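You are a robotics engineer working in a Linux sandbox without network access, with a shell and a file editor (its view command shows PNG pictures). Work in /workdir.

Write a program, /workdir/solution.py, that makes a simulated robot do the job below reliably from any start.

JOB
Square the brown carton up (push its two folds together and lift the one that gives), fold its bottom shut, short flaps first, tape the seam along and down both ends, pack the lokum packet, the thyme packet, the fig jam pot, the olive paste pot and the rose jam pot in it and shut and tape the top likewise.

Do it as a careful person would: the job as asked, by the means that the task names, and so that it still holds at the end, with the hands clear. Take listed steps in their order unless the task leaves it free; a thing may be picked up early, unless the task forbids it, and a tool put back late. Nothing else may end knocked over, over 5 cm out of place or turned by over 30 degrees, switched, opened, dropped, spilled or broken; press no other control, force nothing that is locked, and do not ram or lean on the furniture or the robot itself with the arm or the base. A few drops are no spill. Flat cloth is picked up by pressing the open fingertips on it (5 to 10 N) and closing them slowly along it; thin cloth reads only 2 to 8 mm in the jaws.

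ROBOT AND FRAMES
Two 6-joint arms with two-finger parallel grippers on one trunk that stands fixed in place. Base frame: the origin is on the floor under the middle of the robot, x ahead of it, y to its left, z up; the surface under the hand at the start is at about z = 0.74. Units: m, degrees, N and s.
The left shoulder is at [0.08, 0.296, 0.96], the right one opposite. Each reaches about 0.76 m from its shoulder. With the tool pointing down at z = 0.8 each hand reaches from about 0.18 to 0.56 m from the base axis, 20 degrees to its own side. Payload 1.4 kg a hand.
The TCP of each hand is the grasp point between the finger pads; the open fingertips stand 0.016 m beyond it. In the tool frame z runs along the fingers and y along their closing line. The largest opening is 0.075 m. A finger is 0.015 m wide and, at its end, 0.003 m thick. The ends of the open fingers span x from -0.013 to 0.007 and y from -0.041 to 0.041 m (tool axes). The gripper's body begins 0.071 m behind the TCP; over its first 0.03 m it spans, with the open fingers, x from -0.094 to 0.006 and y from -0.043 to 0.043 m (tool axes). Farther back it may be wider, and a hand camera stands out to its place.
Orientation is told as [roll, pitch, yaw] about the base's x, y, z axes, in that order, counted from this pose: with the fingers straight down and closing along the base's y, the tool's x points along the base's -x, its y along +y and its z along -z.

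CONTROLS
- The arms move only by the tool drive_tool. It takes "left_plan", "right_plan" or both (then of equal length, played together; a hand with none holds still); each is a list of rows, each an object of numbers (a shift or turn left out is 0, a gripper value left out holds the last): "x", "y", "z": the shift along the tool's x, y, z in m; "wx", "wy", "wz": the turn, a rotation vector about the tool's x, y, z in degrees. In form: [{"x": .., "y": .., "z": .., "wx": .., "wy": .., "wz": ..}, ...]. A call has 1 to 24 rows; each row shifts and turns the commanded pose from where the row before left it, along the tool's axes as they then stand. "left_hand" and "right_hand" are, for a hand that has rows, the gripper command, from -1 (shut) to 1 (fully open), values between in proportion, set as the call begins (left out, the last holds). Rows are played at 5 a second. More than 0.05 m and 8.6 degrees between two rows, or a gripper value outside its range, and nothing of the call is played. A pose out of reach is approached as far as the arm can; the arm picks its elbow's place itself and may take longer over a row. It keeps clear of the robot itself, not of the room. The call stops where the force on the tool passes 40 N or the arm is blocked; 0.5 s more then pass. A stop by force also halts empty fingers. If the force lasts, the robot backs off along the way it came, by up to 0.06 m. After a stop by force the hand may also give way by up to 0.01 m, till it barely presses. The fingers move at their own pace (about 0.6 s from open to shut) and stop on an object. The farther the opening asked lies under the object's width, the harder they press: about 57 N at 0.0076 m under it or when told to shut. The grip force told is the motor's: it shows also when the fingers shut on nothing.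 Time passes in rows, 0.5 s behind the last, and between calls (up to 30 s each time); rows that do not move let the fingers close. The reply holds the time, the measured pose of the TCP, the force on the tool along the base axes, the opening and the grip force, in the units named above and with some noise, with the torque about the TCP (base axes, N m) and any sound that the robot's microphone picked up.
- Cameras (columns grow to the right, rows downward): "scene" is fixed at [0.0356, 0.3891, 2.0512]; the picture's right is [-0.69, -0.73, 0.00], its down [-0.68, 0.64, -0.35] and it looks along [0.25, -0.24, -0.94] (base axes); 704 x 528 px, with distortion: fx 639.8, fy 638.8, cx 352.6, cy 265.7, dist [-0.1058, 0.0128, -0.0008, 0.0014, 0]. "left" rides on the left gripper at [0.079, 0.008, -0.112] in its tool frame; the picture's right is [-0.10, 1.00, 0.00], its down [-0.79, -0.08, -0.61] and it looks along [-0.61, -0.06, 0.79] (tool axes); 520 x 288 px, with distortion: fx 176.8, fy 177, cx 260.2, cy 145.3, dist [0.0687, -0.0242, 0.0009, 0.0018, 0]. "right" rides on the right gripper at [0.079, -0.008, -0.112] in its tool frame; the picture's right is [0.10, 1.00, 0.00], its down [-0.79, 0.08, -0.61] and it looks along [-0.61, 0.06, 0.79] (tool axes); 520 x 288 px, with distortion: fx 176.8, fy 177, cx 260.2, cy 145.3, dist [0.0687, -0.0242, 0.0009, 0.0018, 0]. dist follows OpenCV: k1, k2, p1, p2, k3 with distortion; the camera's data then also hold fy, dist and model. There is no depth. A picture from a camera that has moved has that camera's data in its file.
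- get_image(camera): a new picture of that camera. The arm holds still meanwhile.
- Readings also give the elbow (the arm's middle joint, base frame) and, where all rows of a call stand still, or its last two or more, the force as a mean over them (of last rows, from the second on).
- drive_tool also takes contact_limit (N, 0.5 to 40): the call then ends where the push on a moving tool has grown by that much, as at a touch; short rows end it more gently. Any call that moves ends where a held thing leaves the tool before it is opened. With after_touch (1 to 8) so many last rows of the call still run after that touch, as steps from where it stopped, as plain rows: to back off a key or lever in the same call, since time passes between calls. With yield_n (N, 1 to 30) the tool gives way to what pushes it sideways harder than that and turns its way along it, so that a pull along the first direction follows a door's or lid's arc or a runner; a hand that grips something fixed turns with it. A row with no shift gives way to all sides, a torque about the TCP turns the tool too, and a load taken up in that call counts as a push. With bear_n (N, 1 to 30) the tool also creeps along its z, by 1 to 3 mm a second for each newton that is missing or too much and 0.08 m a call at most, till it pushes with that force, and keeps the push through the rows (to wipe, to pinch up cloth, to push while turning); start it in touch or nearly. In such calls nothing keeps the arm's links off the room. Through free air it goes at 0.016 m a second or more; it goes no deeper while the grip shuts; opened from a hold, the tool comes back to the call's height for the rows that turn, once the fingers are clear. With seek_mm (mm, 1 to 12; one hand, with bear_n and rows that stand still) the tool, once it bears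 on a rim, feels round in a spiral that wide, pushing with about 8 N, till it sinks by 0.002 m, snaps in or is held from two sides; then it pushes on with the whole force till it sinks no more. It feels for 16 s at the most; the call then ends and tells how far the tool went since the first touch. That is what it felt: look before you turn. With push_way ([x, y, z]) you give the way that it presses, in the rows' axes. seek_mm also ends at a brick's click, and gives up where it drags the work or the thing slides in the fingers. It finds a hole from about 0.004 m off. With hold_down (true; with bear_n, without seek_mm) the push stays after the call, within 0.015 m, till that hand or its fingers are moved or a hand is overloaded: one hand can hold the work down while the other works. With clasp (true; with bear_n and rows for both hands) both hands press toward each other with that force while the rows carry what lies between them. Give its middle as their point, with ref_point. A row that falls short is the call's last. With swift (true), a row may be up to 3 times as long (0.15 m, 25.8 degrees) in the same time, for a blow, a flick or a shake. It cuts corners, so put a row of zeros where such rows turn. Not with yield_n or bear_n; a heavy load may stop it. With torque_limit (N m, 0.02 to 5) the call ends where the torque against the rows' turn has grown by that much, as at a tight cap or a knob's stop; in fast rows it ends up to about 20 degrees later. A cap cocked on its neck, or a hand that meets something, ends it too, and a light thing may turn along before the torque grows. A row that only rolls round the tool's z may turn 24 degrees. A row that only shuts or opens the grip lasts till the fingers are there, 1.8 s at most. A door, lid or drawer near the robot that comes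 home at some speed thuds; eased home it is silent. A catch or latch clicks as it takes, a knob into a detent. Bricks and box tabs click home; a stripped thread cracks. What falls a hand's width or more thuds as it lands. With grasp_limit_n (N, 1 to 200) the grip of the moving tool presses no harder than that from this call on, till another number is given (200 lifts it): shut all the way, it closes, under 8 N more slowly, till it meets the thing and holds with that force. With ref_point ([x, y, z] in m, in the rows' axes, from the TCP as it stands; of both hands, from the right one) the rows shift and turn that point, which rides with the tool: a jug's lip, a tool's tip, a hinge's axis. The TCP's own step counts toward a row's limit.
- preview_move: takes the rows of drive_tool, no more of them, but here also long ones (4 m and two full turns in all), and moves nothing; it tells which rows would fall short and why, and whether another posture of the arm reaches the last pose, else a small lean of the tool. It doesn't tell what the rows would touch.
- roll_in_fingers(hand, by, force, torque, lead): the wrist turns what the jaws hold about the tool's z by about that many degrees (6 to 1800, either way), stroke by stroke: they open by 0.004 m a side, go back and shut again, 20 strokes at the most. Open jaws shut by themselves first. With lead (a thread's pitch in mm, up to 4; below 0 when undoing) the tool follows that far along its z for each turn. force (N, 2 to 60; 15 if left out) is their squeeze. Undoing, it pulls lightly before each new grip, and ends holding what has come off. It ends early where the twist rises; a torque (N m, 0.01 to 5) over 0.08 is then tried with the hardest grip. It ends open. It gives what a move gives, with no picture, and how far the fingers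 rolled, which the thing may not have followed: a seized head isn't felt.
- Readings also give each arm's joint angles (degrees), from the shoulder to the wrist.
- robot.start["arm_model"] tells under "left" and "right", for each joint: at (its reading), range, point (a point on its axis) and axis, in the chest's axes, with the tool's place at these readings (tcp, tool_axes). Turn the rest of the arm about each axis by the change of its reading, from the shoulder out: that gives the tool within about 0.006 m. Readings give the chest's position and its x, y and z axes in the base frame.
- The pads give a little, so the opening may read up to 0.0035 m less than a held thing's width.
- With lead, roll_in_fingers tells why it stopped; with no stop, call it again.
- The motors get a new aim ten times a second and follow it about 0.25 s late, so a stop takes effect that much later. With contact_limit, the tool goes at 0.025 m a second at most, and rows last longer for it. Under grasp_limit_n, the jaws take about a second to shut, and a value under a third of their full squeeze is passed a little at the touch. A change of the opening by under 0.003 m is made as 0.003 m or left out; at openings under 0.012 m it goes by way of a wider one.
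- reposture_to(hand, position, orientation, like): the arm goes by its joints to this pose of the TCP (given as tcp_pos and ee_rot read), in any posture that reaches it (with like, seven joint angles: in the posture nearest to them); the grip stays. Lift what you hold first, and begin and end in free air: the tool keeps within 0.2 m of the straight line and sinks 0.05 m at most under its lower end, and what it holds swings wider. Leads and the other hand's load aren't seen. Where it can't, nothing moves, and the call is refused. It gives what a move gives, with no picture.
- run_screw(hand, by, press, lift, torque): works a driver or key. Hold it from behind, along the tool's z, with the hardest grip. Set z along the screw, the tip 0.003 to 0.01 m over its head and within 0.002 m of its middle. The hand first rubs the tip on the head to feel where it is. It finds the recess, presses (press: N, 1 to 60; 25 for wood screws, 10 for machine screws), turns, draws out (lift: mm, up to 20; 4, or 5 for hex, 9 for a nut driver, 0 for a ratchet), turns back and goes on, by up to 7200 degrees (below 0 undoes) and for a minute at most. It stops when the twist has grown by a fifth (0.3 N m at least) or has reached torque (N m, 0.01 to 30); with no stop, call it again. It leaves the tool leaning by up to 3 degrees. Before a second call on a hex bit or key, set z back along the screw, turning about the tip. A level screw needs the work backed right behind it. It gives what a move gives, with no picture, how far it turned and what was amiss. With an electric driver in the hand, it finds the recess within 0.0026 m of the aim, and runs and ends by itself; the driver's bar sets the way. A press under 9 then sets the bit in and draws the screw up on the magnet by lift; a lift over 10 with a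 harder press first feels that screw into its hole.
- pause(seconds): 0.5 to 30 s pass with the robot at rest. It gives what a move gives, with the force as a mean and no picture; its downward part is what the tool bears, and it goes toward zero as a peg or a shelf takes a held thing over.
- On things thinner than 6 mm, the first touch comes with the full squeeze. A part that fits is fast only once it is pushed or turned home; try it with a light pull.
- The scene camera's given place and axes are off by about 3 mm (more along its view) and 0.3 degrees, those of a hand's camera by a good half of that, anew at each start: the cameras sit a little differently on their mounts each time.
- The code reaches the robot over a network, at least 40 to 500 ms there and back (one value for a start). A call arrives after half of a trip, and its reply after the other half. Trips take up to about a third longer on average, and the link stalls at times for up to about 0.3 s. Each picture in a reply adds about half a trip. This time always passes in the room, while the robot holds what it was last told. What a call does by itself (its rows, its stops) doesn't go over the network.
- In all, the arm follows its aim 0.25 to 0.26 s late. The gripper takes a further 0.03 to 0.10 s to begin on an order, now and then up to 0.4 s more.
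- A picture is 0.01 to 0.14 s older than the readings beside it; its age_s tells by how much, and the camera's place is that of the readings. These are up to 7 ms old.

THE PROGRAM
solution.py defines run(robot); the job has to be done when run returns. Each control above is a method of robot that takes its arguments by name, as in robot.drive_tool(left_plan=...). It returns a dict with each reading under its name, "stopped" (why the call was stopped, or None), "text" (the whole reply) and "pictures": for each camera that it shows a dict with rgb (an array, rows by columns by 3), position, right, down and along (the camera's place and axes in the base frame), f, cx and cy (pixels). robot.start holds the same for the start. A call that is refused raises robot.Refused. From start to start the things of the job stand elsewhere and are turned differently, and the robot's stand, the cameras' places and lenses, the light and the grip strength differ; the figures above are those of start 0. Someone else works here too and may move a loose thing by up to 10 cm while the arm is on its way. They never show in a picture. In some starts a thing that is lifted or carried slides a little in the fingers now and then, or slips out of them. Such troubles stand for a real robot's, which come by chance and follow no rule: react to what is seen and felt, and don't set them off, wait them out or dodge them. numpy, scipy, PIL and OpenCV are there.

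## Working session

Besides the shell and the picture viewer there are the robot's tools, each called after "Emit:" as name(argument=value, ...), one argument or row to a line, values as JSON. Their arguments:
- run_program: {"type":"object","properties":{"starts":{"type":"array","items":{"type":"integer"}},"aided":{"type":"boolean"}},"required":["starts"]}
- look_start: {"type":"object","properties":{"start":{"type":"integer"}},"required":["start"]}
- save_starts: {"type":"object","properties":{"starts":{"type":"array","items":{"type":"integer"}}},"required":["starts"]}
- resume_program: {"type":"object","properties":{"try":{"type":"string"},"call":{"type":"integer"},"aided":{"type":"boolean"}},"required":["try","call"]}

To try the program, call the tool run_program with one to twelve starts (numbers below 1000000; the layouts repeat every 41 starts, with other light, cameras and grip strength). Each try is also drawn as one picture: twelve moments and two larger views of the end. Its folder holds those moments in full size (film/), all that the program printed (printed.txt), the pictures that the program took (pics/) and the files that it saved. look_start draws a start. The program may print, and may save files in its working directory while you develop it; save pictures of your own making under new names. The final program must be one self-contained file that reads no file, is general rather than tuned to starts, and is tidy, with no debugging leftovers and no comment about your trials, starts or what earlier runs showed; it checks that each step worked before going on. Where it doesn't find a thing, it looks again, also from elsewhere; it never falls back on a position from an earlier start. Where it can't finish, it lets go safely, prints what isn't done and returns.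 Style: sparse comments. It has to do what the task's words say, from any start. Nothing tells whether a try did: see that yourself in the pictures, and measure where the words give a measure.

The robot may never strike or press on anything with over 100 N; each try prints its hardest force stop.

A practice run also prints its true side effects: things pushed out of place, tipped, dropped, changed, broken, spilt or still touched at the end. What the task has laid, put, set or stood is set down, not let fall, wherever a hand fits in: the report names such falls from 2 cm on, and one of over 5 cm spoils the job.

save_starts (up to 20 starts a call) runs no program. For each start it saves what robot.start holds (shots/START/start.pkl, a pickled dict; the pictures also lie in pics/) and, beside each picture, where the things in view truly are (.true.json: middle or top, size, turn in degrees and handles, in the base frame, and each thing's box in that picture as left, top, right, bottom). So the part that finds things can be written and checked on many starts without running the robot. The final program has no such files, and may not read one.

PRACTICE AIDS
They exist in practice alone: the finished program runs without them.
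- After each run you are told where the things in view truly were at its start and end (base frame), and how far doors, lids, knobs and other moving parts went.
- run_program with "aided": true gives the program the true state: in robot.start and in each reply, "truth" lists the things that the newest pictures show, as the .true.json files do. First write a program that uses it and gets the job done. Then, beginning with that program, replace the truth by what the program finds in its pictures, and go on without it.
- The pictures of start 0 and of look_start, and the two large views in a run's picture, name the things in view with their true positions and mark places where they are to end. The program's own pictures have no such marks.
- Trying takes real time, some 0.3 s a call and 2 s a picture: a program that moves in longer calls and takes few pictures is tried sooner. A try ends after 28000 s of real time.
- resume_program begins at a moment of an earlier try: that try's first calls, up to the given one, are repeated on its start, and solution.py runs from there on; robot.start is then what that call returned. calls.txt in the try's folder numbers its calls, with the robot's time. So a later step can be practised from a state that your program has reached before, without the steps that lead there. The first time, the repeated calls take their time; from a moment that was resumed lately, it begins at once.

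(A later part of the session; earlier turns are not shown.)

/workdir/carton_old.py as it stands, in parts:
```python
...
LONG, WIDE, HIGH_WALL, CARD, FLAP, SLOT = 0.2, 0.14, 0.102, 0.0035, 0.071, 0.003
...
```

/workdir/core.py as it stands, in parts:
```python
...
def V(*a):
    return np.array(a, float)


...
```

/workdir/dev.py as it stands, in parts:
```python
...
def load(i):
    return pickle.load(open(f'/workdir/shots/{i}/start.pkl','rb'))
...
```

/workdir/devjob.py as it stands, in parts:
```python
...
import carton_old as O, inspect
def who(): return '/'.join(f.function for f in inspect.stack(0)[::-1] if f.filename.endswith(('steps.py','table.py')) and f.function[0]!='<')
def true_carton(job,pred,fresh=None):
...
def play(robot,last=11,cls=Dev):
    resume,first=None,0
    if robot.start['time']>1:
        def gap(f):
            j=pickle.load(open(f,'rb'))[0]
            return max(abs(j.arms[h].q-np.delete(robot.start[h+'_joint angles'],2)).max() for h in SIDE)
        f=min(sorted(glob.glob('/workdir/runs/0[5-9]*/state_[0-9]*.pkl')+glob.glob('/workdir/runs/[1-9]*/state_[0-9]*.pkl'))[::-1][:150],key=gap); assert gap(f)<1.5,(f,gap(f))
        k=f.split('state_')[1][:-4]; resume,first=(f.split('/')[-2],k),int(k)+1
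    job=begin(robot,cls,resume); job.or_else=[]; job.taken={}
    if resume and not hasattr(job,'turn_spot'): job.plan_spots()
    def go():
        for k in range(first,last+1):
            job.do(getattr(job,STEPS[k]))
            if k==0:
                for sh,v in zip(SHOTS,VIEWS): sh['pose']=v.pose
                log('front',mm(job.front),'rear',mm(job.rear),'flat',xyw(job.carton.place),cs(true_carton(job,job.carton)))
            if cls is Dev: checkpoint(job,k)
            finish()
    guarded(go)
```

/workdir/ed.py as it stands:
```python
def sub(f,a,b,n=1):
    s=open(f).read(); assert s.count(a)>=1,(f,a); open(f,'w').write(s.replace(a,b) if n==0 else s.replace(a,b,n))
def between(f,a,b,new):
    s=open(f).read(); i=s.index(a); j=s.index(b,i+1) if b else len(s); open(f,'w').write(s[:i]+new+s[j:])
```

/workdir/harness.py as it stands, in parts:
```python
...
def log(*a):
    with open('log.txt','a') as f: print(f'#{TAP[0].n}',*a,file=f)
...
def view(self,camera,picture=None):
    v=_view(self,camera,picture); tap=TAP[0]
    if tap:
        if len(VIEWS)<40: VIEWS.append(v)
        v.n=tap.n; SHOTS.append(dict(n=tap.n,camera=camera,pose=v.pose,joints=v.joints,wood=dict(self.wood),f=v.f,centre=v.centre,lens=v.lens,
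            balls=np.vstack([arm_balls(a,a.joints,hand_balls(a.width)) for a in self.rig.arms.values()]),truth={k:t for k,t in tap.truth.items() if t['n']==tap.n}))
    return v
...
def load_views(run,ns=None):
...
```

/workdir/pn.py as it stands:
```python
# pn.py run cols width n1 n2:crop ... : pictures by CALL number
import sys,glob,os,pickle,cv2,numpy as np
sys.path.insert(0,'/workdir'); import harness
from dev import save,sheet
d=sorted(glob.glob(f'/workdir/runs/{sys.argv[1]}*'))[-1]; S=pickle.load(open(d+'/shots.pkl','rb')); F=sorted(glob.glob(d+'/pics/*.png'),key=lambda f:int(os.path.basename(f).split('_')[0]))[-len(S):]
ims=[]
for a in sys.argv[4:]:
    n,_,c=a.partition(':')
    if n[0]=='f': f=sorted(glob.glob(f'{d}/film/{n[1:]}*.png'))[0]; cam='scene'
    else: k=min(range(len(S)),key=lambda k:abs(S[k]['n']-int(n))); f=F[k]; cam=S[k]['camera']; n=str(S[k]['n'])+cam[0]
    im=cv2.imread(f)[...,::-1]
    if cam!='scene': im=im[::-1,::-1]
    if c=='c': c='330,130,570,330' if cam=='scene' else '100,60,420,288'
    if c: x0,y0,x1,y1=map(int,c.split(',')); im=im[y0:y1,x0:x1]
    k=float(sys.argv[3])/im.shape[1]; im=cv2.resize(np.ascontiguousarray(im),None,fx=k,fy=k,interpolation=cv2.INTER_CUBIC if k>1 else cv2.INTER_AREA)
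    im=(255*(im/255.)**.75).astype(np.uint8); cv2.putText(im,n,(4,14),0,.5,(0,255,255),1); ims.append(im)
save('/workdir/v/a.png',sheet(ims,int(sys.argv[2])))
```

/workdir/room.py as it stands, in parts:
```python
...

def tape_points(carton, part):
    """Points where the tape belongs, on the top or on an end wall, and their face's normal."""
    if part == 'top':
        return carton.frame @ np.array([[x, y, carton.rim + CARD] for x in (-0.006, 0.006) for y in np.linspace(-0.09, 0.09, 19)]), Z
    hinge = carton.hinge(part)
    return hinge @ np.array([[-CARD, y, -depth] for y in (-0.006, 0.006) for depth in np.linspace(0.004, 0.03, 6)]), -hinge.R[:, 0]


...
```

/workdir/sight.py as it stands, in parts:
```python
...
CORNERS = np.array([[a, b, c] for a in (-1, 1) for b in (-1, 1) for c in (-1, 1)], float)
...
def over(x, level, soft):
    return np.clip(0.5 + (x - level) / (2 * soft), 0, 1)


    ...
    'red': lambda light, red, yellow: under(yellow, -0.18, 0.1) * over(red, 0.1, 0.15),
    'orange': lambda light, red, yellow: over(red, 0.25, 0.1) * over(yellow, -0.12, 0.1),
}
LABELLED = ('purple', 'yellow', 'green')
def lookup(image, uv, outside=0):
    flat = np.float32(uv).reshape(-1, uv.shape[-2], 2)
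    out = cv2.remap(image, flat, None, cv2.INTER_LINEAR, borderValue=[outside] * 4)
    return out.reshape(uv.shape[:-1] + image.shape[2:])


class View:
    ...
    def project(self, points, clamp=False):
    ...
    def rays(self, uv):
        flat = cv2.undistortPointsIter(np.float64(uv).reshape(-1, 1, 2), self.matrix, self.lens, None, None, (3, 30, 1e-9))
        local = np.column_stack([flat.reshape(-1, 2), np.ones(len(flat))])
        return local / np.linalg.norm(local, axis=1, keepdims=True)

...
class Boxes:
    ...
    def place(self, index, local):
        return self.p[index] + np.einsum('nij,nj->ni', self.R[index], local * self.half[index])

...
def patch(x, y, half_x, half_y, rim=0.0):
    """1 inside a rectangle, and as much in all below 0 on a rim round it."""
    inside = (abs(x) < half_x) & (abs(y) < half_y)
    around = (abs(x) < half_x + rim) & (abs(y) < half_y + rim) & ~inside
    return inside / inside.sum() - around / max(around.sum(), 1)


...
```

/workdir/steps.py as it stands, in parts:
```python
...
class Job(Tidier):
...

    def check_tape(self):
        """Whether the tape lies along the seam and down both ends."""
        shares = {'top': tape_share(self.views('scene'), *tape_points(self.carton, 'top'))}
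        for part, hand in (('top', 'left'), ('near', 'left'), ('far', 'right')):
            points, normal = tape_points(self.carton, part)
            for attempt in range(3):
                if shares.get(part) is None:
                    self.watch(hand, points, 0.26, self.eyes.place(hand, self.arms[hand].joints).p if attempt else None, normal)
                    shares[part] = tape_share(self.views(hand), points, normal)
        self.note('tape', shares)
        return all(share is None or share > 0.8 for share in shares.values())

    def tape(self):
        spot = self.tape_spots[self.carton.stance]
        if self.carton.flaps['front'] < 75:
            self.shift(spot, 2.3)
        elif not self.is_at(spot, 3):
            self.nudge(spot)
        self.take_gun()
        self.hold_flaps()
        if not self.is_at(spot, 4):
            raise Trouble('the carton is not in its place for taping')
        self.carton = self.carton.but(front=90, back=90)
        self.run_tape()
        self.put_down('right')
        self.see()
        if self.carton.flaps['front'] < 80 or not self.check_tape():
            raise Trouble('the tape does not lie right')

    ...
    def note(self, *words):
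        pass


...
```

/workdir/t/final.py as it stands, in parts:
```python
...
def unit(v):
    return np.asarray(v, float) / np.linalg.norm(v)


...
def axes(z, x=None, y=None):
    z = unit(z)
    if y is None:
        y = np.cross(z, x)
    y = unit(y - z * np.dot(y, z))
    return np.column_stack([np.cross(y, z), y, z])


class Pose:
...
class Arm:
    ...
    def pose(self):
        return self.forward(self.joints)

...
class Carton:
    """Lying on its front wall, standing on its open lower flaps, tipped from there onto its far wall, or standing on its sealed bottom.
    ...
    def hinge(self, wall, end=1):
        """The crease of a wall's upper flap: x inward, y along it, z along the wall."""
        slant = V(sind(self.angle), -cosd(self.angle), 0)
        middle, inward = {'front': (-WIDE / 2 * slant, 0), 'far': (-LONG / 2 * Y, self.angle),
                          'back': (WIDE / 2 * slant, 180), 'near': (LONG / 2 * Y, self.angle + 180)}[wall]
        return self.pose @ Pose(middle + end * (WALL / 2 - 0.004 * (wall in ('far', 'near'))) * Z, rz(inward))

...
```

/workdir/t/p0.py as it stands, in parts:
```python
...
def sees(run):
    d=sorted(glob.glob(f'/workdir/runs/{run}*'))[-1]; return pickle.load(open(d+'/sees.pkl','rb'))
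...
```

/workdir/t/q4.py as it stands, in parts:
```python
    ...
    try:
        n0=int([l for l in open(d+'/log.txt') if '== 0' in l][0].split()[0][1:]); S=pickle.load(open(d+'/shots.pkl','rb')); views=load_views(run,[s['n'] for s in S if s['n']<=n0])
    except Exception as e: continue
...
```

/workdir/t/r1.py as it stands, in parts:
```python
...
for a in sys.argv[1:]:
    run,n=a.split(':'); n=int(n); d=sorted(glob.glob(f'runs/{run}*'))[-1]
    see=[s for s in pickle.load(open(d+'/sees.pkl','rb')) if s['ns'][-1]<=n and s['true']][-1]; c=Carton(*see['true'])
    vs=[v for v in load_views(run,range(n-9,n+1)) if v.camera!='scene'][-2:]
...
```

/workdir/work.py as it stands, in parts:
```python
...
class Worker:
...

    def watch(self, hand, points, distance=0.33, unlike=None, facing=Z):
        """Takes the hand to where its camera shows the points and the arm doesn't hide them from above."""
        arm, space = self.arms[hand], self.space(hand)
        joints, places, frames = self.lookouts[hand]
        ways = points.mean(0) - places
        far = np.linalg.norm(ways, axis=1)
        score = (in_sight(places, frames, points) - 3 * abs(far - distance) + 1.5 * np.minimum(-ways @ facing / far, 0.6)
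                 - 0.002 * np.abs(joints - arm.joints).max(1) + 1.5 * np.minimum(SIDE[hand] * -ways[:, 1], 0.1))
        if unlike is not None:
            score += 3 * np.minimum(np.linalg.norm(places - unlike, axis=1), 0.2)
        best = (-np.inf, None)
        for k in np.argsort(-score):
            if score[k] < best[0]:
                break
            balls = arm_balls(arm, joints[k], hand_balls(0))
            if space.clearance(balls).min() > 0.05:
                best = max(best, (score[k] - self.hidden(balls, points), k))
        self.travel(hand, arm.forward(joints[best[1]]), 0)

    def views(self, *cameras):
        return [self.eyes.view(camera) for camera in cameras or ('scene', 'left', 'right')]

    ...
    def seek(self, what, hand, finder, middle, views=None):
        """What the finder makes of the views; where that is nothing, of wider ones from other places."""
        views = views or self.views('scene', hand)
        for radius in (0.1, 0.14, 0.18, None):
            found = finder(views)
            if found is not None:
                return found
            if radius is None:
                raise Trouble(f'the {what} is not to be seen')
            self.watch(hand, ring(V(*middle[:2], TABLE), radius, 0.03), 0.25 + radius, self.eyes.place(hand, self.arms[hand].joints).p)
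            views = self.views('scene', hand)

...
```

```bash
cd /workdir && cat > t/r2.py <<'E'
import sys; sys.path.insert(0,'/workdir')
from devjob import *
def prof(v,c,part,shift=0):
    h=c.hinge(part); ys=np.arange(-.06,.0601,.004)
    P=h@np.array([[[-CARD,y,-d-shift] for y in ys] for d in np.linspace(.012,.036,7)])
    way=v.pose.p-P.mean((0,1)); facing=-way@h.R[:,0]/np.linalg.norm(way)
    uv=v.project(P); t=lookup(v.tone,uv); f=lookup(v.free,uv)
    mid=abs(ys)<.01; l=(ys<-.038)&(ys>-.056); r=(ys>.038)&(ys<.056)
    if facing<.2 or f[:,mid].mean()<.8: return None
    a=t[:,mid].mean((0,1)); out=[]
    for s in (l,r):
        out.append((a-t[:,s].mean((0,1))).round(2).tolist() if f[:,s].mean()>.8 else None)
    return round(facing,2),round(float(a[0]),1),out
for run in sys.argv[1:]:
  for d in sorted(glob.glob(f'runs/{run}*')):
    ns=[int(l.split()[0][1:]) for l in open(d+'/log.txt') if 'note tape' in l]; S=pickle.load(open(d+'/sees.pkl','rb'))
    allv=load_views(d[5:],[k for n in ns for k in range(n-12,n+1)])
    for n in ns:
        see=[s for s in S if s['ns'][-1]<=n and s['true']][-1]; c=Carton(*see['true'])
        for v in allv:
            if see['ns'][-1]<v.n<=n and v.camera!='scene':
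                part='near' if v.camera=='left' else 'far'; p=prof(v,c,part)
                if p: print(d[9:],v.n,part,c.stance[0],str(p).replace('np.float64','').replace(' ',''))
E
python t/r2.py 075 2>&1 | cut -c1-150
```

```text
start0 391 near o ((0.78),4.9,[[0.14000000059604645,0.15000000596046448,-0.009999999776482582],[0.019999999552965164,0.1599999964237213,-0.01999999955
start0 394 far o ((0.45),4.0,[[-0.05999999865889549,0.3199999928474426,0.009999999776482582],[-0.10999999940395355,0.33000001311302185,0.0199999995529
start0 485 near o ((0.94),4.5,[None,[-0.3400000035762787,0.7300000190734863,0.14000000059604645]])
start0 488 far o ((0.36),4.1,[[0.009999999776482582,0.18000000715255737,-0.009999999776482582],[-0.029999999329447746,0.20999999344348907,0.0]])
start0 1111 near s ((0.77),4.0,[[-0.25999999046325684,1.0199999809265137,0.27000001072883606],[-0.44999998807907104,1.0299999713897705,0.2700000107288
start0 1114 far s ((0.66),3.7,[[-0.23000000417232513,0.6200000047683716,0.10999999940395355],None])
start14 426 near o ((0.79),4.6,[None,[-0.15000000596046448,0.38999998569488525,0.029999999329447746]])
start14 429 far o ((0.73),3.7,[[0.05000000074505806,-0.17000000178813934,-0.029999999329447746],None])
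start14 519 near o ((0.74),4.2,[[0.10000000149011612,0.9700000286102295,0.23000000417232513],[-0.41999998688697815,0.9100000262260437,0.21999999880790
start14 522 far o ((0.67),3.8,[[0.17000000178813934,-0.49000000953674316,-0.05999999865889549],[-0.4699999988079071,0.1599999964237213,0.0]])
start14 901 near s ((0.64),4.3,[[-0.10000000149011612,0.4099999964237213,0.029999999329447746],[-0.07999999821186066,0.4099999964237213,0.029999999329
start14 904 far s ((0.7),3.4,[[-0.2800000011920929,0.8199999928474426,0.18000000715255737],None])
start2 516 near o ((0.69),4.9,[[0.33000001311302185,-0.1899999976158142,-0.07000000029802322],[0.3400000035762787,-0.1899999976158142,-0.0599999986588
start2 519 far o ((0.37),3.7,[[-0.6899999976158142,0.8700000047683716,0.10999999940395355],[-0.05999999865889549,0.4000000059604645,0.0500000007450580
start2 618 near o ((0.78),4.5,[[0.019999999552965164,0.3199999928474426,0.019999999552965164],[-0.10000000149011612,0.3199999928474426,0.0199999995529
start2 621 far o ((0.63),3.7,[[-0.05000000074505806,0.30000001192092896,0.009999999776482582],[0.009999999776482582,0.30000001192092896,0.019999999552
start2 712 near o ((0.62),4.3,[[-0.1899999976158142,0.8299999833106995,0.18000000715255737],[-0.36000001430511475,0.7599999904632568,0.159999996423721
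start2 715 far o ((0.52),3.7,[[0.019999999552965164,-0.23999999463558197,-0.029999999329447746],[-0.07000000029802322,0.23000000417232513,0.0399999991
start6 365 near o ((0.82),5.0,[[0.09000000357627869,0.20000000298023224,0.0],[0.009999999776482582,0.20000000298023224,-0.009999999776482582]])
start6 367 far o ((0.44),3.9,[[-0.10000000149011612,0.41999998688697815,0.05000000074505806],[-0.10999999940395355,0.4300000071525574,0.05000000074505
start6 456 near o ((0.75),4.5,[[-0.2199999988079071,0.8899999856948853,0.23000000417232513],[-0.38999998569488525,0.9200000166893005,0.219999998807907
start6 459 far o ((0.3),4.1,[[0.1599999964237213,0.1599999964237213,-0.019999999552965164],[0.07999999821186066,0.20000000298023224,-0.019999999552965
start6 548 near o ((0.93),4.5,[None,[-0.4099999964237213,0.8299999833106995,0.18000000715255737]])
start6 551 far o ((0.28),4.0,[[0.20999999344348907,0.25999999046325684,0.009999999776482582],[0.1899999976158142,0.30000001192092896,0.019999999552965
start6 553 far o ((0.43),4.0,[[0.0,0.029999999329447746,-0.009999999776482582],[0.07999999821186066,0.10999999940395355,-0.009999999776482582]])
start6 1139 near s ((0.69),4.2,[None,[-0.4300000071525574,0.949999988079071,0.23000000417232513]])
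start6 1142 far s ((0.35),4.0,[[0.17000000178813934,0.09000000357627869,-0.03999999910593033],[0.14000000059604645,0.05999999865889549,-0.050000000745
start6 1254 near s ((0.78),4.3,[None,[-0.4399999976158142,0.9700000286102295,0.23999999463558197]])
start6 1257 far s ((0.25),3.9,[[0.23000000417232513,0.11999999731779099,-0.029999999329447746],[0.23999999463558197,0.15000000596046448,-0.01999999955
start6 1259 far s ((0.3),3.7,[[-0.25999999046325684,0.9300000071525574,0.2199999988079071],[-0.23999999463558197,0.9200000166893005,0.2199999988079071
start8 376 near o ((0.32),4.6,[None,[-0.36000001430511475,0.949999988079071,0.25]])
start8 378 near o ((0.65),4.7,[[-0.23999999463558197,0.9300000071525574,0.25],[-0.3400000035762787,0.9300000071525574,0.25999999046325684]])
start8 381 far o ((0.6),3.8,[[0.07000000029802322,0.11999999731779099,-0.03999999910593033],[0.05000000074505806,0.12999999523162842,-0.02999999932944
start8 475 near o ((0.25),4.7,[None,[-0.3799999952316284,0.8799999952316284,0.23000000417232513]])
start8 477 near o ((0.68),4.6,[[-0.23999999463558197,0.9399999976158142,0.25],[-0.38999998569488525,0.949999988079071,0.25999999046325684]])
start8 480 far o ((0.52),3.7,[[-0.05999999865889549,0.36000001430511475,0.019999999552965164],None])
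```

```bash
cd /workdir && cat > t/e1.py <<'E'
import sys; sys.path.insert(0,'/workdir')
from ed import *
between('room.py','def tape_points(',None,'''def tape_patches(carton, part):
    """Where the tape belongs on the top or on an end wall: frames with x across the tape and z out of the card."""
    if part == 'top':
        return [carton.frame @ Pose((0, y, carton.rim + CARD)) for y in (-0.07, 0, 0.07)]
    return [carton.hinge(part) @ Pose((-CARD, 0, -0.022), axes(-X, x=Y))]


def tape_contrast(view, patch):
    """How much a strip as wide as the tape stands out from the card beside it, or -1 if it is not seen."""
    xs = np.arange(-0.056, 0.057, 0.004)
    uv = view.project(patch @ np.array([[[x, y, 0] for x in xs] for y in np.linspace(-0.011, 0.011, 7)]))
    tone, free = lookup(view.tone, uv).mean(0) * V(0.5, 1, 1), lookup(view.free, uv).mean(0) > 0.8
    best = -1
    if unit(view.pose.p - patch.p) @ patch.R[:, 2] > 0.25:
        for shift in np.arange(-0.016, 0.017, 0.004):
            strip, sides = abs(xs - shift) < 0.018, [abs(xs - shift - side) < 0.006 for side in (-0.034, 0.034)]
            steps = [np.linalg.norm(np.median(tone[strip], 0) - tone[side].mean(0)) for side in sides if free[side].all()]
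            if steps and free[strip].all():
                best = max(best, min(steps))
    return best
''')
between('steps.py','    def check_tape(','    def tape(self)','''    def check_tape(self):
        """Whether the tape lies along the seam and down both ends. It shows badly in glare, so there are several looks."""
        for part, hand in (('top', 'left'), ('near', 'left'), ('far', 'right')):
            patches = tape_patches(self.carton, part)
            points = np.vstack([patch @ (0.035 * CORNERS * V(1, 0.4, 0)) for patch in patches])
            seen, before = [[tape_contrast(view, patch) for patch in patches] for view in self.views('scene')], []
            while np.max(seen, 0).min() < 0.12 and len(before) < 3:
                self.watch(hand, points, 0.26, before, patches[0].R[:, 2])
                seen += [[tape_contrast(view, patch) for patch in patches] for view in self.views(hand)]
                before.append(self.camera_place(hand))
            self.note('tape', part, np.round(seen, 2).tolist())
            if ((np.max(seen, 0) < 0.12) & ((np.array(seen) >= 0).sum(0) > 1)).any():
                return False
        return True

''')
sub('work.py','distance=0.33, unlike=None, facing=Z','distance=0.33, unlike=(), facing=Z')
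sub('work.py','''        if unlike is not None:
            score += 3 * np.minimum(np.linalg.norm(places - unlike, axis=1), 0.2)
''','''        for place in unlike:
            score += 3 * np.minimum(np.linalg.norm(places - place, axis=1), 0.2)
''')
sub('work.py','0.25 + radius, self.eyes.place(hand, self.arms[hand].joints).p)','0.25 + radius, [self.camera_place(hand)])')
sub('work.py','    def views(self, *cameras):','''    def camera_place(self, hand):
        return self.eyes.place(hand, self.arms[hand].joints).p

    def views(self, *cameras):''')
sub('sight.py',"    'orange': lambda light, red, yellow: over(red, 0.25, 0.1) * over(yellow, -0.12, 0.1),\n","")
E
grep -n "orange" *.py | grep -v -e job.py -e lab.py; python t/e1.py; cat > t/r2.py <<'E'
import sys; sys.path.insert(0,'/workdir')
from devjob import *
for run in sys.argv[1:]:
  for d in sorted(glob.glob(f'runs/{run}*')):
    ns=[int(l.split()[0][1:]) for l in open(d+'/log.txt') if 'note tape' in l]; S=pickle.load(open(d+'/sees.pkl','rb'))
    allv=load_views(d[5:],[k for n in ns for k in range(n-14,n+1)]); out={}
    for n in ns:
        see=[s for s in S if s['ns'][-1]<=n and s['true']][-1]; c=Carton(*see['true'])
        for v in allv:
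            if see['ns'][0]<=v.n<=n:
                for part in {'left':['near'],'right':['far'],'scene':['top','near','far']}[v.camera]:
                    for p in tape_patches(c,part):
                        k=tape_contrast(v,p)
                        if k>=0: out.setdefault(v.camera[0]+part,[]).append(round(100*k))
                if v.camera=='scene' or c.stance=='open':
                    for p in [c.hinge(w)@Pose((-CARD,y,-z),axes(-X,x=Y)) for w,y,z in (('front',0,.04),('back',0,.04),('near',0,.088),('far',0,.088))]:
                        k=tape_contrast(v,p)
                        if k>=0: out.setdefault('NEG',[]).append(round(100*k))
    print(d,str(out).replace(' ',''))
E
python t/r2.py 075
```

```text
room.py:172:        votes, seen = votes + weight * lookup(view.vote('orange'), uv)[0], seen + weight * lookup(view.free, uv)[0]
sight.py:39:    'orange': lambda light, red, yellow: over(red, 0.25, 0.1) * over(yellow, -0.12, 0.1),
runs/075_start0 {'stop':[56,60,60,56,59,60,55,58,60,55,59,59,59,60,62,59,61,61],'snear':[95,96,96,95,98,98],'NEG':[1,1,1,2,1,1,1,2,2,63,62],'lnear':[13,76,106],'rfar':[29,12,69]}
runs/075_start14 {'stop':[65,65,67,65,67,68,65,67,68,66,66,68,66,66,68,67,64,66],'snear':[69,69,75,75,76,78],'NEG':[2,2,1,2,2,2,2,60,59],'lnear':[38,92,46],'rfar':[38,37,78]}
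runs/075_start2 {'stop':[67,67,65,69,67,64,71,66,66,68,65,65,66,65,68,67,66,66],'lnear':[28,28,80],'NEG':[12,1,2,2,1,2,1],'rfar':[56,30,23]}
runs/075_start6 {'stop':[64,61,61,64,61,62,65,60,59,63,61,59,64,60,61,65,60,61,65,65,64,63,65,62,63,64,60,62,64,61],'NEG':[1,1,3,1,1,1,5,2,1,3,2,2,1,1,1],'lnear':[17,93,92,99,100],'rfar':[39,21,38,9,9,39,90]}
runs/075_start8 {'stop':[62,6,60,6,61,3,61,3],'lnear':[100,98,94,99],'NEG':[1,2,3,1,10],'rfar':[12,34]}
```

```bash
cd /workdir && sed -i 's/\.min() < 0.12 and len(before)/.min() < 0.08 and len(before)/; s/(np.max(seen, 0) < 0.12)/(np.max(seen, 0) < 0.08)/' steps.py; awk '{n=substr($1,2)+0} n>=868 && n<=914' runs/075_start6/log.txt | grep -v 'heard: rip' | sed 's/right hand out of reach, approached as far as the arm can: //; s/np.float64//g; s/  */ /g' | cut -c1-150
```

```text
#869 see hold_flaps s(420 -87 39.3) 92 45,88,53,88 err [-5, 1] [-0. 1.] 
#872 see hold_flaps s(420 -87 39.4) 92 90,90,90,90 err [-3, -1] [-1. 1.] 
#878 note gun wall 7.0 -113.1 roller [1, -113, 45] off [8, 4, -1] s(419 -87 39.3) 92 90,90,90,90
#879 roll [-113, 54] [2, -112, 55] [0, -1] [5. 0.] 0
#880 roll [-113, 72] [0, -113, 71] [0, 0] [5. 0.] 0
#881 roll [-113, 84] [0, -113, 82] [0, 1] [5. 0.] 0
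#882 roll [-113, 89] [-1, -113, 88] [0, 1] [5. 0.] 0
#884 roll [-92, 114] [3, -97, 118] [3, 0] [ 0. -0.] 0
#885 roll [-92, 114] [-9, -111, 101] [14, 0] [ 0. -5.5] 0
#886 roll [-73, 114] [-19, -110, 93] [18, 0] [ 0. -6.] 1
#887 roll [-53, 116] [-33, -107, 104] [21, 0] [ 0. -6.] 0
#889 note gun top roller [-33, -107, 104] off [8, -1, -5] s(419 -87 39.3) 92 90,90,90,90
#892 TXT heard: snap
#892 roll [-20, 88] [-31, 3, 63] [7, 0] [ 1.5 -6. ] 0
#893 roll [20, 63] [4, 29, 49] [2, 0] [ 1.5 -6. ] 0
#894 roll [55, 49] [15, 60, 47] [-1, 0] [ 1.5 -6. ] 0
#895 roll [80, 47] [10, 87, 45] [-5, 0] [ 1.5 -6. ] 0
#901 note gun end roller [10, 87, 45] off [9, -1, -5] s(286 144 30.2) 92 86,90,84,89
#902 roll [86, 45] [4, 85, 48] [-5, 0] [ 1.5 -4.8] 0
#903 roll [94, 45] [1, 95, 47] [-5, 0] [ 1.5 -4.8] 0
#904 roll [102, 45] [0, 102, 47] [-5, 0] [ 1.5 -4.8] 0
#905 roll [110, 45] [-2, 105, 47] [-2, 0] [ 1.5 -4.8] 0
#906 roll [118, 45] [-6, 108, 50] [4, 0] [ 1.5 -4.8] 0
#907 roll [126, 45] [-10, 111, 54] [13, 0] [ 1.5 -4.8] 0
#908 TXT row 2 (row 2: the arm would meet the other arm; short by 0.004 m and 0.0 degrees)
#908 roll [134, 45] [-11, 111, 56] [16, 0] [ 1.5 -4.8] 0
#909 TXT row 1 (row 1: the arm would meet the other arm; short by 0.01 m and 3.0 degrees)
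#909 roll [124, 21] [-10, 112, 57] [16, -15] [ 0.9 -4.2] 0
#910 TXT row 1 (row 1: the arm would meet the other arm; short by 0.016 m and 3.0 degrees)
#910 roll [124, 15] [-11, 113, 56] [15, -15] [ 0.7 -3.9] 0
#911 TXT row 1 (row 1: the arm would meet the other arm; short by 0.021 m and 4.0 degrees)
#911 roll [124, 9] [-10, 113, 56] [15, -15] [ 0.6 -3.7] 0
#912 TXT row 1 (row 1: the arm would meet the other arm; short by 0.027 m and 5.0 degrees)
#912 roll [124, 3] [-10, 113, 56] [14, -15] [ 0.5 -3.5] 0
#913 TXT row 1 (row 1: the arm would meet the robot's body; short by 0.021 m and 3.0 degrees)
#913 roll [124, -3] [-11, 112, 57] [14, -15] [ 0.4 -3.3] 0
#914 TXT row 1 (row 1: the arm would meet the robot's body; short by 0.027 m and 3.0 degrees)
#914 roll [124, -9] [-11, 112, 57] [13, -15] [ 0.3 -3.1] 0
```

```bash
cd /workdir && awk '{n=substr($1,2)+0} n>=318 && n<=372' runs/075_start8/log.txt | grep -v 'heard: rip' | sed 's/right hand out of reach, approached as far as the arm can: //; s/np.float64//g; s/  */ /g' | cut -c1-150 | tail -24; awk '{n=substr($1,2)+0} n>=716 && n<=800' runs/075_start8/log.txt | grep -v swp | sed 's/np.float64//g; s/  */ /g' | cut -c1-150
```

```text
#330 roll [-53, 186] [-5, -52, 185] [6, 0] [ 0. -6.] 1
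#332 note gun top roller [-5, -52, 185] off [2, 4, -2] o(393 -69 46.8) 87 90,90,90,90
#335 roll [-20, 185] [2, 2, 185] [-7, 0] [ 1.5 -6. ] 2
#336 roll [20, 185] [5, 26, 186] [-10, 0] [ 1.5 -6. ] 2
#337 roll [55, 186] [3, 57, 186] [-11, 0] [ 1.5 -6. ] 1
#338 roll [80, 186] [1, 79, 185] [-11, 0] [ 1.5 -6. ] 1
#342 note gun end roller [1, 79, 185] off [2, 4, -6] o(393 -70 46.7) 87 90,90,90,90
#343 roll [86, 185] [0, 85, 185] [-10, 0] [ 1.5 -4.8] 0
#344 roll [94, 185] [-1, 93, 186] [-9, 0] [ 1.5 -4.8] 1
#345 roll [102, 185] [2, 117, 170] [-16, 0] [ 1.5 -4.8] 0
#346 TXT the left upper arm leant on something, up to 8 N
#346 roll [124, 161] [-1, 131, 149] [-19, 8] [ 1.7 -1.8] 0
#347 TXT the left upper arm leant on something, up to 7 N
#347 roll [119, 155] [1, 116, 167] [-18, 1] [-2.5 -1.5] 0
#348 roll [119, 153] [-1, 106, 158] [-18, -2] [-5.5 -0.6] 1
#349 roll [106, 143] [3, 106, 127] [-18, 8] [-6. -2.5] 1
#350 roll [106, 131] [2, 106, 126] [-17, 11] [-6. -2.5] 0
#351 roll [106, 119] [1, 106, 119] [-17, 12] [-6. -2.5] 0
#353 note gun down roller [1, 106, 119] off [2, 5, -6] o(398 -76 48.0) 87 90,90,90,90
#354 TXT row 5 (row 5: the arm would meet the other arm; short by 0.008 m and 2.0 degrees)
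#354 roll [106, 119] [3, 106, 124] [-16, 9] [-4. 0.] 0
#355 TXT row 1 (row 1: the arm would meet the other arm; short by 0.015 m and 5.0 degrees)
#355 roll [106, 119] [3, 106, 124] [-15, 6] [-4. 0.] 0
#363 TXT heard: snap
#716 see fold_top_shorts s(371 -49 42.1) 93 -1,73,0,92 err [-2, -1] [ 0. -0.] 
#716 == 8 t=1113 cpu=69 real=1649 rss=632
#722 see take_flap s(371 -49 42.1) 93 -1,73,0,92 err [-1, 0] [ 0. -0.] 
#734 see shift s(385 -56 38.5) 93 -1,73,0,92 err [-1, -1] [-0. 0.] 
#740 see fold_back_flap s(385 -56 38.5) 93 -1,73,0,92 err [0, 0] [ 0. -0.] 
#748 see bend_long s(385 -56 38.4) 93 -1,99,0,100 err [0, -1] [-0. -0.] 
#752 note crease back s(386 -57 38.4) 93 -1,99,51,100 0
#758 see bend_long s(386 -57 38.4) 93 -1,99,25,101 err [-1, -1] [ 0. -1.] 
#761 see fold_back_flap s(386 -57 38.4) 93 -1,100,25,101 err [-1, -1] [-1. 1.] 
#770 note crease back s(386 -57 38.2) 93 -2,101,91,103 0
#776 see fold_back_flap s(386 -57 38.2) 93 -2,85,52,92 err [-1, 0] [ 0. -0.] 
#779 see bend_long s(386 -57 38.3) 93 -2,85,52,92 err [-1, 0] [ 0. -0.] 
#783 note crease front s(404 -73 37.7) 92 51,88,53,88 23
#789 see bend_long s(386 -65 35.3) 92 28,87,53,88 err [-2, -1] [0. 0.] 
#792 see bend_long s(386 -65 35.3) 92 28,87,53,88 err [-2, -1] [0. 0.] 
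#796 note crease front s(405 -76 35.9) 92 52,88,54,88 23
```

```bash
cd /workdir && for f in runs/075_*/log.txt; do awk '/gun wall/{c=0; w=$6; s=""} / roll /{c++; if(c>=5&&c<=7){sub(/.*roll \[[^]]*\] /,""); sub(/\] .*/,"]"); gsub(/ /,""); s=s" "$0}; if(c==7) print FILENAME,w,s}' $f; done | sed 's/runs.075_//; s/.log.txt//'; echo;  for f in runs/075_*/log.txt; do grep -h -E 'gun (wall|down)' $f | sed 's/.*note gun //; s/ 90,90,90,90//; s/, /,/g' | paste - - | cut -c1-170; done
```

```text
start0 -116.2  [0,-92,188] [-1,-92,185] [-1,-86,185]
start0 -114.2  [1,-89,191] [-2,-93,188] [-1,-81,187]
start0 -116.2  [3,-97,116] [1,-97,116] [1,-87,116]
start0 -114.0  [3,-95,117] [1,-95,116] [0,-81,116]
start14 -112.7  [1,-88,183] [1,-88,183] [-1,-81,182]
start14 -111.5  [3,-91,183] [3,-91,183] [0,-83,183]
start14 -111.1  [6,-93,116] [4,-92,114] [-4,-78,114]
start2 -114.5  [5,-98,184] [4,-98,184] [-2,-97,184]
start2 -113.6  [4,-90,188] [3,-91,187] [0,-85,188]
start2 -113.7  [4,-92,186] [3,-91,186] [-1,-81,186]
start2 -113.0  [3,-92,186] [4,-93,187] [0,-92,187]
start6 -114.1  [2,-92,189] [0,-93,186] [-2,-80,185]
start6 -112.3  [1,-93,185] [0,-94,185] [-1,-78,184]
start6 -113.5  [2,-93,185] [2,-94,184] [-1,-84,185]
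start6 -113.1  [3,-97,118] [-9,-111,101] [-19,-110,93]
start6 -112.7  [4,-92,116] [4,-93,117] [-1,-82,116]
start6 -112.2  [5,-94,118] [3,-94,118] [-3,-74,117]
start6 -112.2  [2,-93,116] [2,-93,117] [0,-81,116]
start8 -113.8  [4,-92,187] [4,-93,186] [-2,-83,185]
start8 -112.0  [2,-92,186] [1,-93,186] [0,-81,186]

wall 7.0 -116.2 roller [1,-116,118] off [-2,8,1] o(426 -81 55.8) 87	down roller [0,110,121] off [-2,9,-3] o(427 -81 55.9) 87
wall 7.0 -114.2 roller [1,-114,120] off [0,8,0] o(439 -90 58.4) 87	down roller [0,116,117] off [-1,6,-4] o(439 -90 58.7) 87
wall 7.0 -116.2 roller [-1,-116,44] off [-4,8,1] s(417 -89 41.8) 92 89,90,90,90	down roller [-2,110,47] off [-5,9,-3] s(418 -90 41.7) 92
wall 7.0 -114.0 roller [1,-114,42] off [-4,7,0] s(418 -90 41.8) 92	down roller [0,112,48] off [-4,9,-3] s(418 -90 41.9) 92
wall 7.0 -112.7 roller [-2,-113,110] off [-1,10,2] o(418 -81 53.7) 87	down roller [-1,114,113] off [3,9,-1] o(419 -82 54.2) 87
wall 7.0 -111.5 roller [0,-111,108] off [-1,10,3] o(426 -93 56.0) 87	down roller [0,116,114] off [3,9,-1] o(428 -92 56.2) 87
wall 7.0 -111.1 roller [1,-111,41] off [-3,8,2] s(418 -78 44.9) 92 89,90,90,90	down roller [0,114,46] off [0,9,0] s(418 -79 45.0) 92
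wall 7.0 -114.5 roller [1,-114,110] off [3,-2,2] o(430 -89 55.0) 87 88,90,90,90	down roller [1,107,120] off [4,-2,-3] o(435 -94 56.3) 87
wall 7.0 -113.6 roller [2,-114,113] off [3,-1,-1] o(444 -104 58.7) 87	down roller [0,118,119] off [3,-6,-6] o(445 -104 59.1) 87
wall 7.0 -113.7 roller [3,-114,113] off [7,-1,1] o(424 -85 54.9) 87	down roller [2,117,121] off [7,-4,-5] o(425 -86 55.0) 87
wall 7.0 -113.0 roller [0,-113,109] off [0,-1,-2] o(434 -97 58.2) 87	down roller [-4,107,120] off [-1,-5,-4] o(443 -105 61.4) 87
wall 7.0 -114.1 roller [-2,-114,113] off [0,3,0] o(433 -81 54.7) 87 88,90,90,90	down roller [0,112,119] off [1,4,-4] o(434 -82 54.8) 87
wall 7.0 -112.3 roller [0,-112,112] off [0,3,1] o(437 -89 56.6) 87	down roller [-1,111,119] off [1,4,-2] o(437 -92 57.9) 87
wall 7.0 -113.5 roller [1,-113,111] off [0,4,1] o(439 -97 59.1) 87	down roller [3,114,120] off [-1,4,-3] o(439 -97 59.4) 87
wall 7.0 -113.1 roller [1,-113,45] off [8,4,-1] s(419 -87 39.3) 92	down roller [-10,113,56] off [7,-5,-5] s(271 160 28.7) 92 90,90,89,90
wall 7.0 -112.7 roller [-3,-113,41] off [5,3,1] s(430 -76 41.6) 92	down roller [0,112,40] off [4,5,-3] s(430 -77 41.6) 92
wall 7.0 -112.2 roller [0,-112,41] off [2,4,0] s(435 -82 42.1) 92	down roller [-4,117,82] off [6,1,-5] s(435 -83 42.1) 92
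wall 7.0 -112.2 roller [0,-112,42] off [-3,3,0] s(424 -77 46.2) 92	down roller [-1,114,50] off [-4,4,-2] s(425 -77 46.2) 92
wall 7.0 -113.8 roller [2,-114,116] off [0,3,0] o(393 -70 46.7) 87 89,90,90,90	down roller [1,106,119] off [2,5,-6] o(398 -76 48.0) 87
wall 7.0 -112.0 roller [0,-112,114] off [0,4,-1] o(397 -76 47.9) 87	down roller [-1,115,119] off [1,4,-5] o(398 -77 48.4) 87
```

```bash
cd /workdir && for f in runs/07[2-5]_*/log.txt; do grep -h -B1 -E 'note crease front' $f | grep -v '^--' | sed 's/see bend_long //; s/note crease front//; s/err.*//' | paste - - | head -2 | sed "s|^|${f:5:12} |"; done | cut -c1-140; grep -h 'see fold_top_shorts' runs/07[35]_*/log.txt | awk 'NR%3==0' | cut -c1-80
```

```text
072_start13/ #341 o(417 -79 55.9) 87 -2,91,53,88 	#345  o(421 -77 58.5) 88 78,90,86,89 1
072_start22/ #275 o(418 -91 54.5) 87 -2,92,53,90 	#279  o(418 -91 55.4) 87 79,90,86,89 1
072_start4/l #263 o(416 -95 53.9) 87 -2,97,53,96 	#267  o(417 -95 55.3) 87 78,90,86,89 3
072_start7/l #235 o(418 -82 54.7) 87 -1,96,53,95 	#239  o(421 -79 56.0) 87 78,90,86,89 2
073_start7/l #617 s(410 -74 46.3) 93 -2,85,52,92 	#621  s(410 -74 47.0) 92 79,90,88,90 1
074_start0/l #271 o(423 -85 54.6) 87 -1,93,53,90 	#275  o(425 -82 55.9) 87 78,90,86,89 3
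074_start14/ #347 o(418 -89 54.5) 87 -0,98,53,97 	#351  o(421 -87 55.5) 87 79,90,87,89 1
074_start2/l #303 o(423 -89 54.1) 87 -2,96,53,95 	#307  o(425 -90 54.3) 87 79,90,86,89 2
074_start3/l #300 o(429 -84 54.5) 87 -2,94,53,94 	#304  o(432 -80 56.5) 87 78,90,87,89 2
074_start5/l #284 o(421 -91 53.6) 87 -2,97,53,95 	#288  o(429 -86 54.9) 87 78,90,86,89 3
075_start0/l #280 o(420 -83 54.9) 87 -2,96,53,96 	#284  o(423 -81 55.8) 87 78,90,86,89 2
075_start0/l #824 s(415 -82 44.6) 93 -2,85,52,92 	#828  s(437 -97 46.1) 92 50,88,54,88 23
075_start14/ #315 o(415 -84 54.3) 87 -1,96,53,93 	#319  o(418 -86 55.2) 87 80,90,87,89 1
075_start14/ #809 s(414 -79 45.2) 93 -2,85,52,92 	#813  s(418 -78 45.5) 92 79,89,87,90 1
075_start2/l #315 o(423 -92 54.6) 87 -2,95,53,94 	#319  o(431 -90 55.6) 87 76,90,85,89 5
075_start6/l #255 o(428 -87 54.6) 87 0,95,53,92 	#259  o(433 -82 54.6) 87 78,90,86,89 3
075_start6/l #831 s(417 -76 44.6) 93 -2,85,52,93 	#835  s(439 -86 44.9) 92 48,88,55,88 20
075_start8/l #264 o(392 -70 46.6) 87 -2,94,53,93 	#268  o(395 -71 47.3) 87 78,90,86,89 3
075_start8/l #779 s(386 -57 38.3) 93 -2,85,52,92 	#783  s(404 -73 37.7) 92 51,88,53,88 23
#557 see fold_top_shorts s(371 -33 44.2) 93 -1,73,0,92 err [7, -4] [-1. -3.]  
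#763 see fold_top_shorts s(356 -42 40.2) 93 -1,72,0,92 err [2, -1] [0. 0.]  
#751 see fold_top_shorts s(372 -15 35.4) 93 -1,71,0,92 err [6, 0] [0. 2.]  
#769 see fold_top_shorts s(374 -42 42.6) 93 -0,74,0,92 err [-2, 0] [-0. -0.]  
#716 see fold_top_shorts s(371 -49 42.1) 93 -1,73,0,92 err [-2, -1] [ 0. -0.]  
```

```bash
cd /workdir && sh() { awk -v a=$2 -v b=$3 '{n=substr($1,2)+0} n>=a && n<=b' runs/$1/log.txt | grep -v -e swp -e ' roll ' | sed 's/np.float64//g; s/  */ /g; s/, /,/g' | cut -c1-140; }; sh 075_start2 785 830; echo; sh 075_start0 570 660; grep -h 'note \(put\|left\)' runs/075_start{6,8,14}/log.txt | sed 's/note//; s/, /,/g' | awk '/left/' | cut -c1-70
```

```text
#795 see splay s(370 -49 41.3) 93 -1,-38,1,-37 err [-6,2] [-0. -0.] 
#799 loc thyme (581 146 -56.0) err (-3 -0 0.0) 
#809 see pack_good s(370 -49 41.2) 93 -1,-38,1,-37 err [-5,1] [0. 0.] 
#813 note put thyme packet [229,8,25] 12 tip [28,35,36]
#816 RETRY the thyme packet does not get to the floor of the carton pack:564/pack_good:551 s(370 -49 41.3) 93 -1,-38,1,-38 [('thyme packet',
#827 recovered s(365 -47 41.4) 93 -4,-38,4,-36 true s(370 -49 41.3) 93 -1,-38,1,-37
#828 choose ((0.0),25) [(34,-14,4),(34,-18,18),(32,-17,2)] [ 48. 34. 95. 34. 108. 45.]

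#573 loc thyme (493 327 56.0) err (5 -1 0.0) 
#580 STOP stopped in row 4 (left hand): the held thing left the tool; the commanded pose is now the measured one
#583 RETRY what the hand held has slipped out pack:564/pack_good:540/lift:94/move:49/move:354 s(361 -44 42.2) 93 -2,-41,1,-38 [('thyme packe
#593 recovered s(364 -45 42.1) 93 1,-42,1,-40 true s(361 -44 42.2) 93 -2,-41,1,-38
#597 loc thyme (498 338 55.0) err (3 0 0.0) 
#604 RETRY the thyme packet is not to be taken pack:564/pack_good:539 s(361 -44 42.2) 93 -2,-41,1,-38 []
#614 recovered s(364 -45 42.2) 93 -2,-41,1,-40 true s(361 -44 42.2) 93 -2,-41,1,-38
#618 loc thyme (465 346 24.0) err (3 -1 1.0) 
#618 choose ((55.0),20) [(35,52,2),(35,-4,2),(33,56,2)] [ -6. 32. 96. 38. 105. 47.]
#621 RETRY the left hand cannot get there pack:564/pack_good:534/approach:100 s(361 -44 42.2) 93 -2,-41,1,-38 []
#631 recovered s(364 -46 42.2) 93 -2,-40,1,-40 true s(361 -44 42.2) 93 -2,-41,1,-38
#635 loc thyme (465 346 24.0) err (3 1 0.0) 
#643 see pack_good s(361 -44 42.2) 93 -2,-41,1,-38 err [3,-1] [-0. 0.] 
#647 note put thyme packet [26,56,29] 12 tip [26,34,36]
#650 note left thyme packet [29,56,24] 0 tip [0,-28,215]
#653 loc lokum (427 227 57.0) err (3 -3 1.0) 
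#660 see pack_good s(361 -44 42.2) 93 -2,-41,1,-38 err [-4,7] [-0. -5.] 
#659  left thyme packet [37,61,24] 0 tip [2,-28,213]
#678  left lokum packet [-27,56,22] 0 tip [2,-29,212]
#699  left fig jam pot [4,-16,27] 6 tip [4,-35,226]
#719  left rose jam pot [39,-52,29] 0 tip [0,-29,231]
#740  left olive paste pot [-31,-60,29] 0 tip [3,-35,230]
#609  left thyme packet [37,60,24] 0 tip [1,-28,213]
#630  left lokum packet [-31,47,22] 0 tip [0,-30,211]
#650  left fig jam pot [2,-14,27] 6 tip [1,-31,224]
#668  left rose jam pot [36,-58,29] 0 tip [1,-32,230]
#688  left olive paste pot [-33,-61,29] 0 tip [-1,-34,228]
#646  left thyme packet [27,65,24] 0 tip [-1,-30,214]
#664  left lokum packet [-36,62,22] 0 tip [1,-30,211]
#683  left fig jam pot [-7,-3,25] 0 tip [0,-31,227]
#705  left rose jam pot [30,-58,29] 0 tip [3,-32,230]
#726  left olive paste pot [-34,-57,29] 0 tip [2,-34,228]
```

```bash
cd /workdir && python - <<'E'
import pickle
for r,a,b in (('075_start2',796,817),('075_start0',570,620)):
    print([(s['n'],s['camera'][0]) for s in pickle.load(open(f'runs/{r}/shots.pkl','rb')) if a<=s['n']<=b])
E
grep -E '^ *(79[6-9]|80[0-9]) ' runs/075_start2/calls.txt | cut -c1-150; python pn.py 075_start2 3 500 799 809 815; cp v/a.png v/b.png; python pn.py 075_start0 3 500 573 582 603;  python - <<'E'
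import cv2,numpy as np
cv2.imwrite('/workdir/v/a.png',np.vstack([cv2.imread('/workdir/v/b.png'),cv2.imread('/workdir/v/a.png')]))
E
```

```text
[(798, 's'), (799, 'l'), (808, 's'), (809, 'l'), (813, 'l'), (814, 's'), (815, 'l'), (816, 'r')]
[(572, 's'), (573, 'l'), (581, 's'), (582, 'l'), (583, 'r'), (591, 's'), (592, 'l'), (596, 's'), (597, 'l'), (602, 's'), (603, 'l'), (604, 'r'), (612, 's'), (613, 'l'), (617, 's'), (618, 'l'), (619, 's'), (620, 'l')]
796 1494.3 s drive_tool
797 1497.7 s drive_tool
798 1498.1 s get_image
799 1498.6 s get_image
800 1500.5 s drive_tool
801 1501.7 s drive_tool
802 1503.0 s drive_tool
803 1504.2 s drive_tool
804 1506.3 s drive_tool
805 1513.4 s drive_tool
806 1515.0 s drive_tool
807 1518.5 s drive_tool
808 1518.9 s get_image
809 1519.4 s get_image
```

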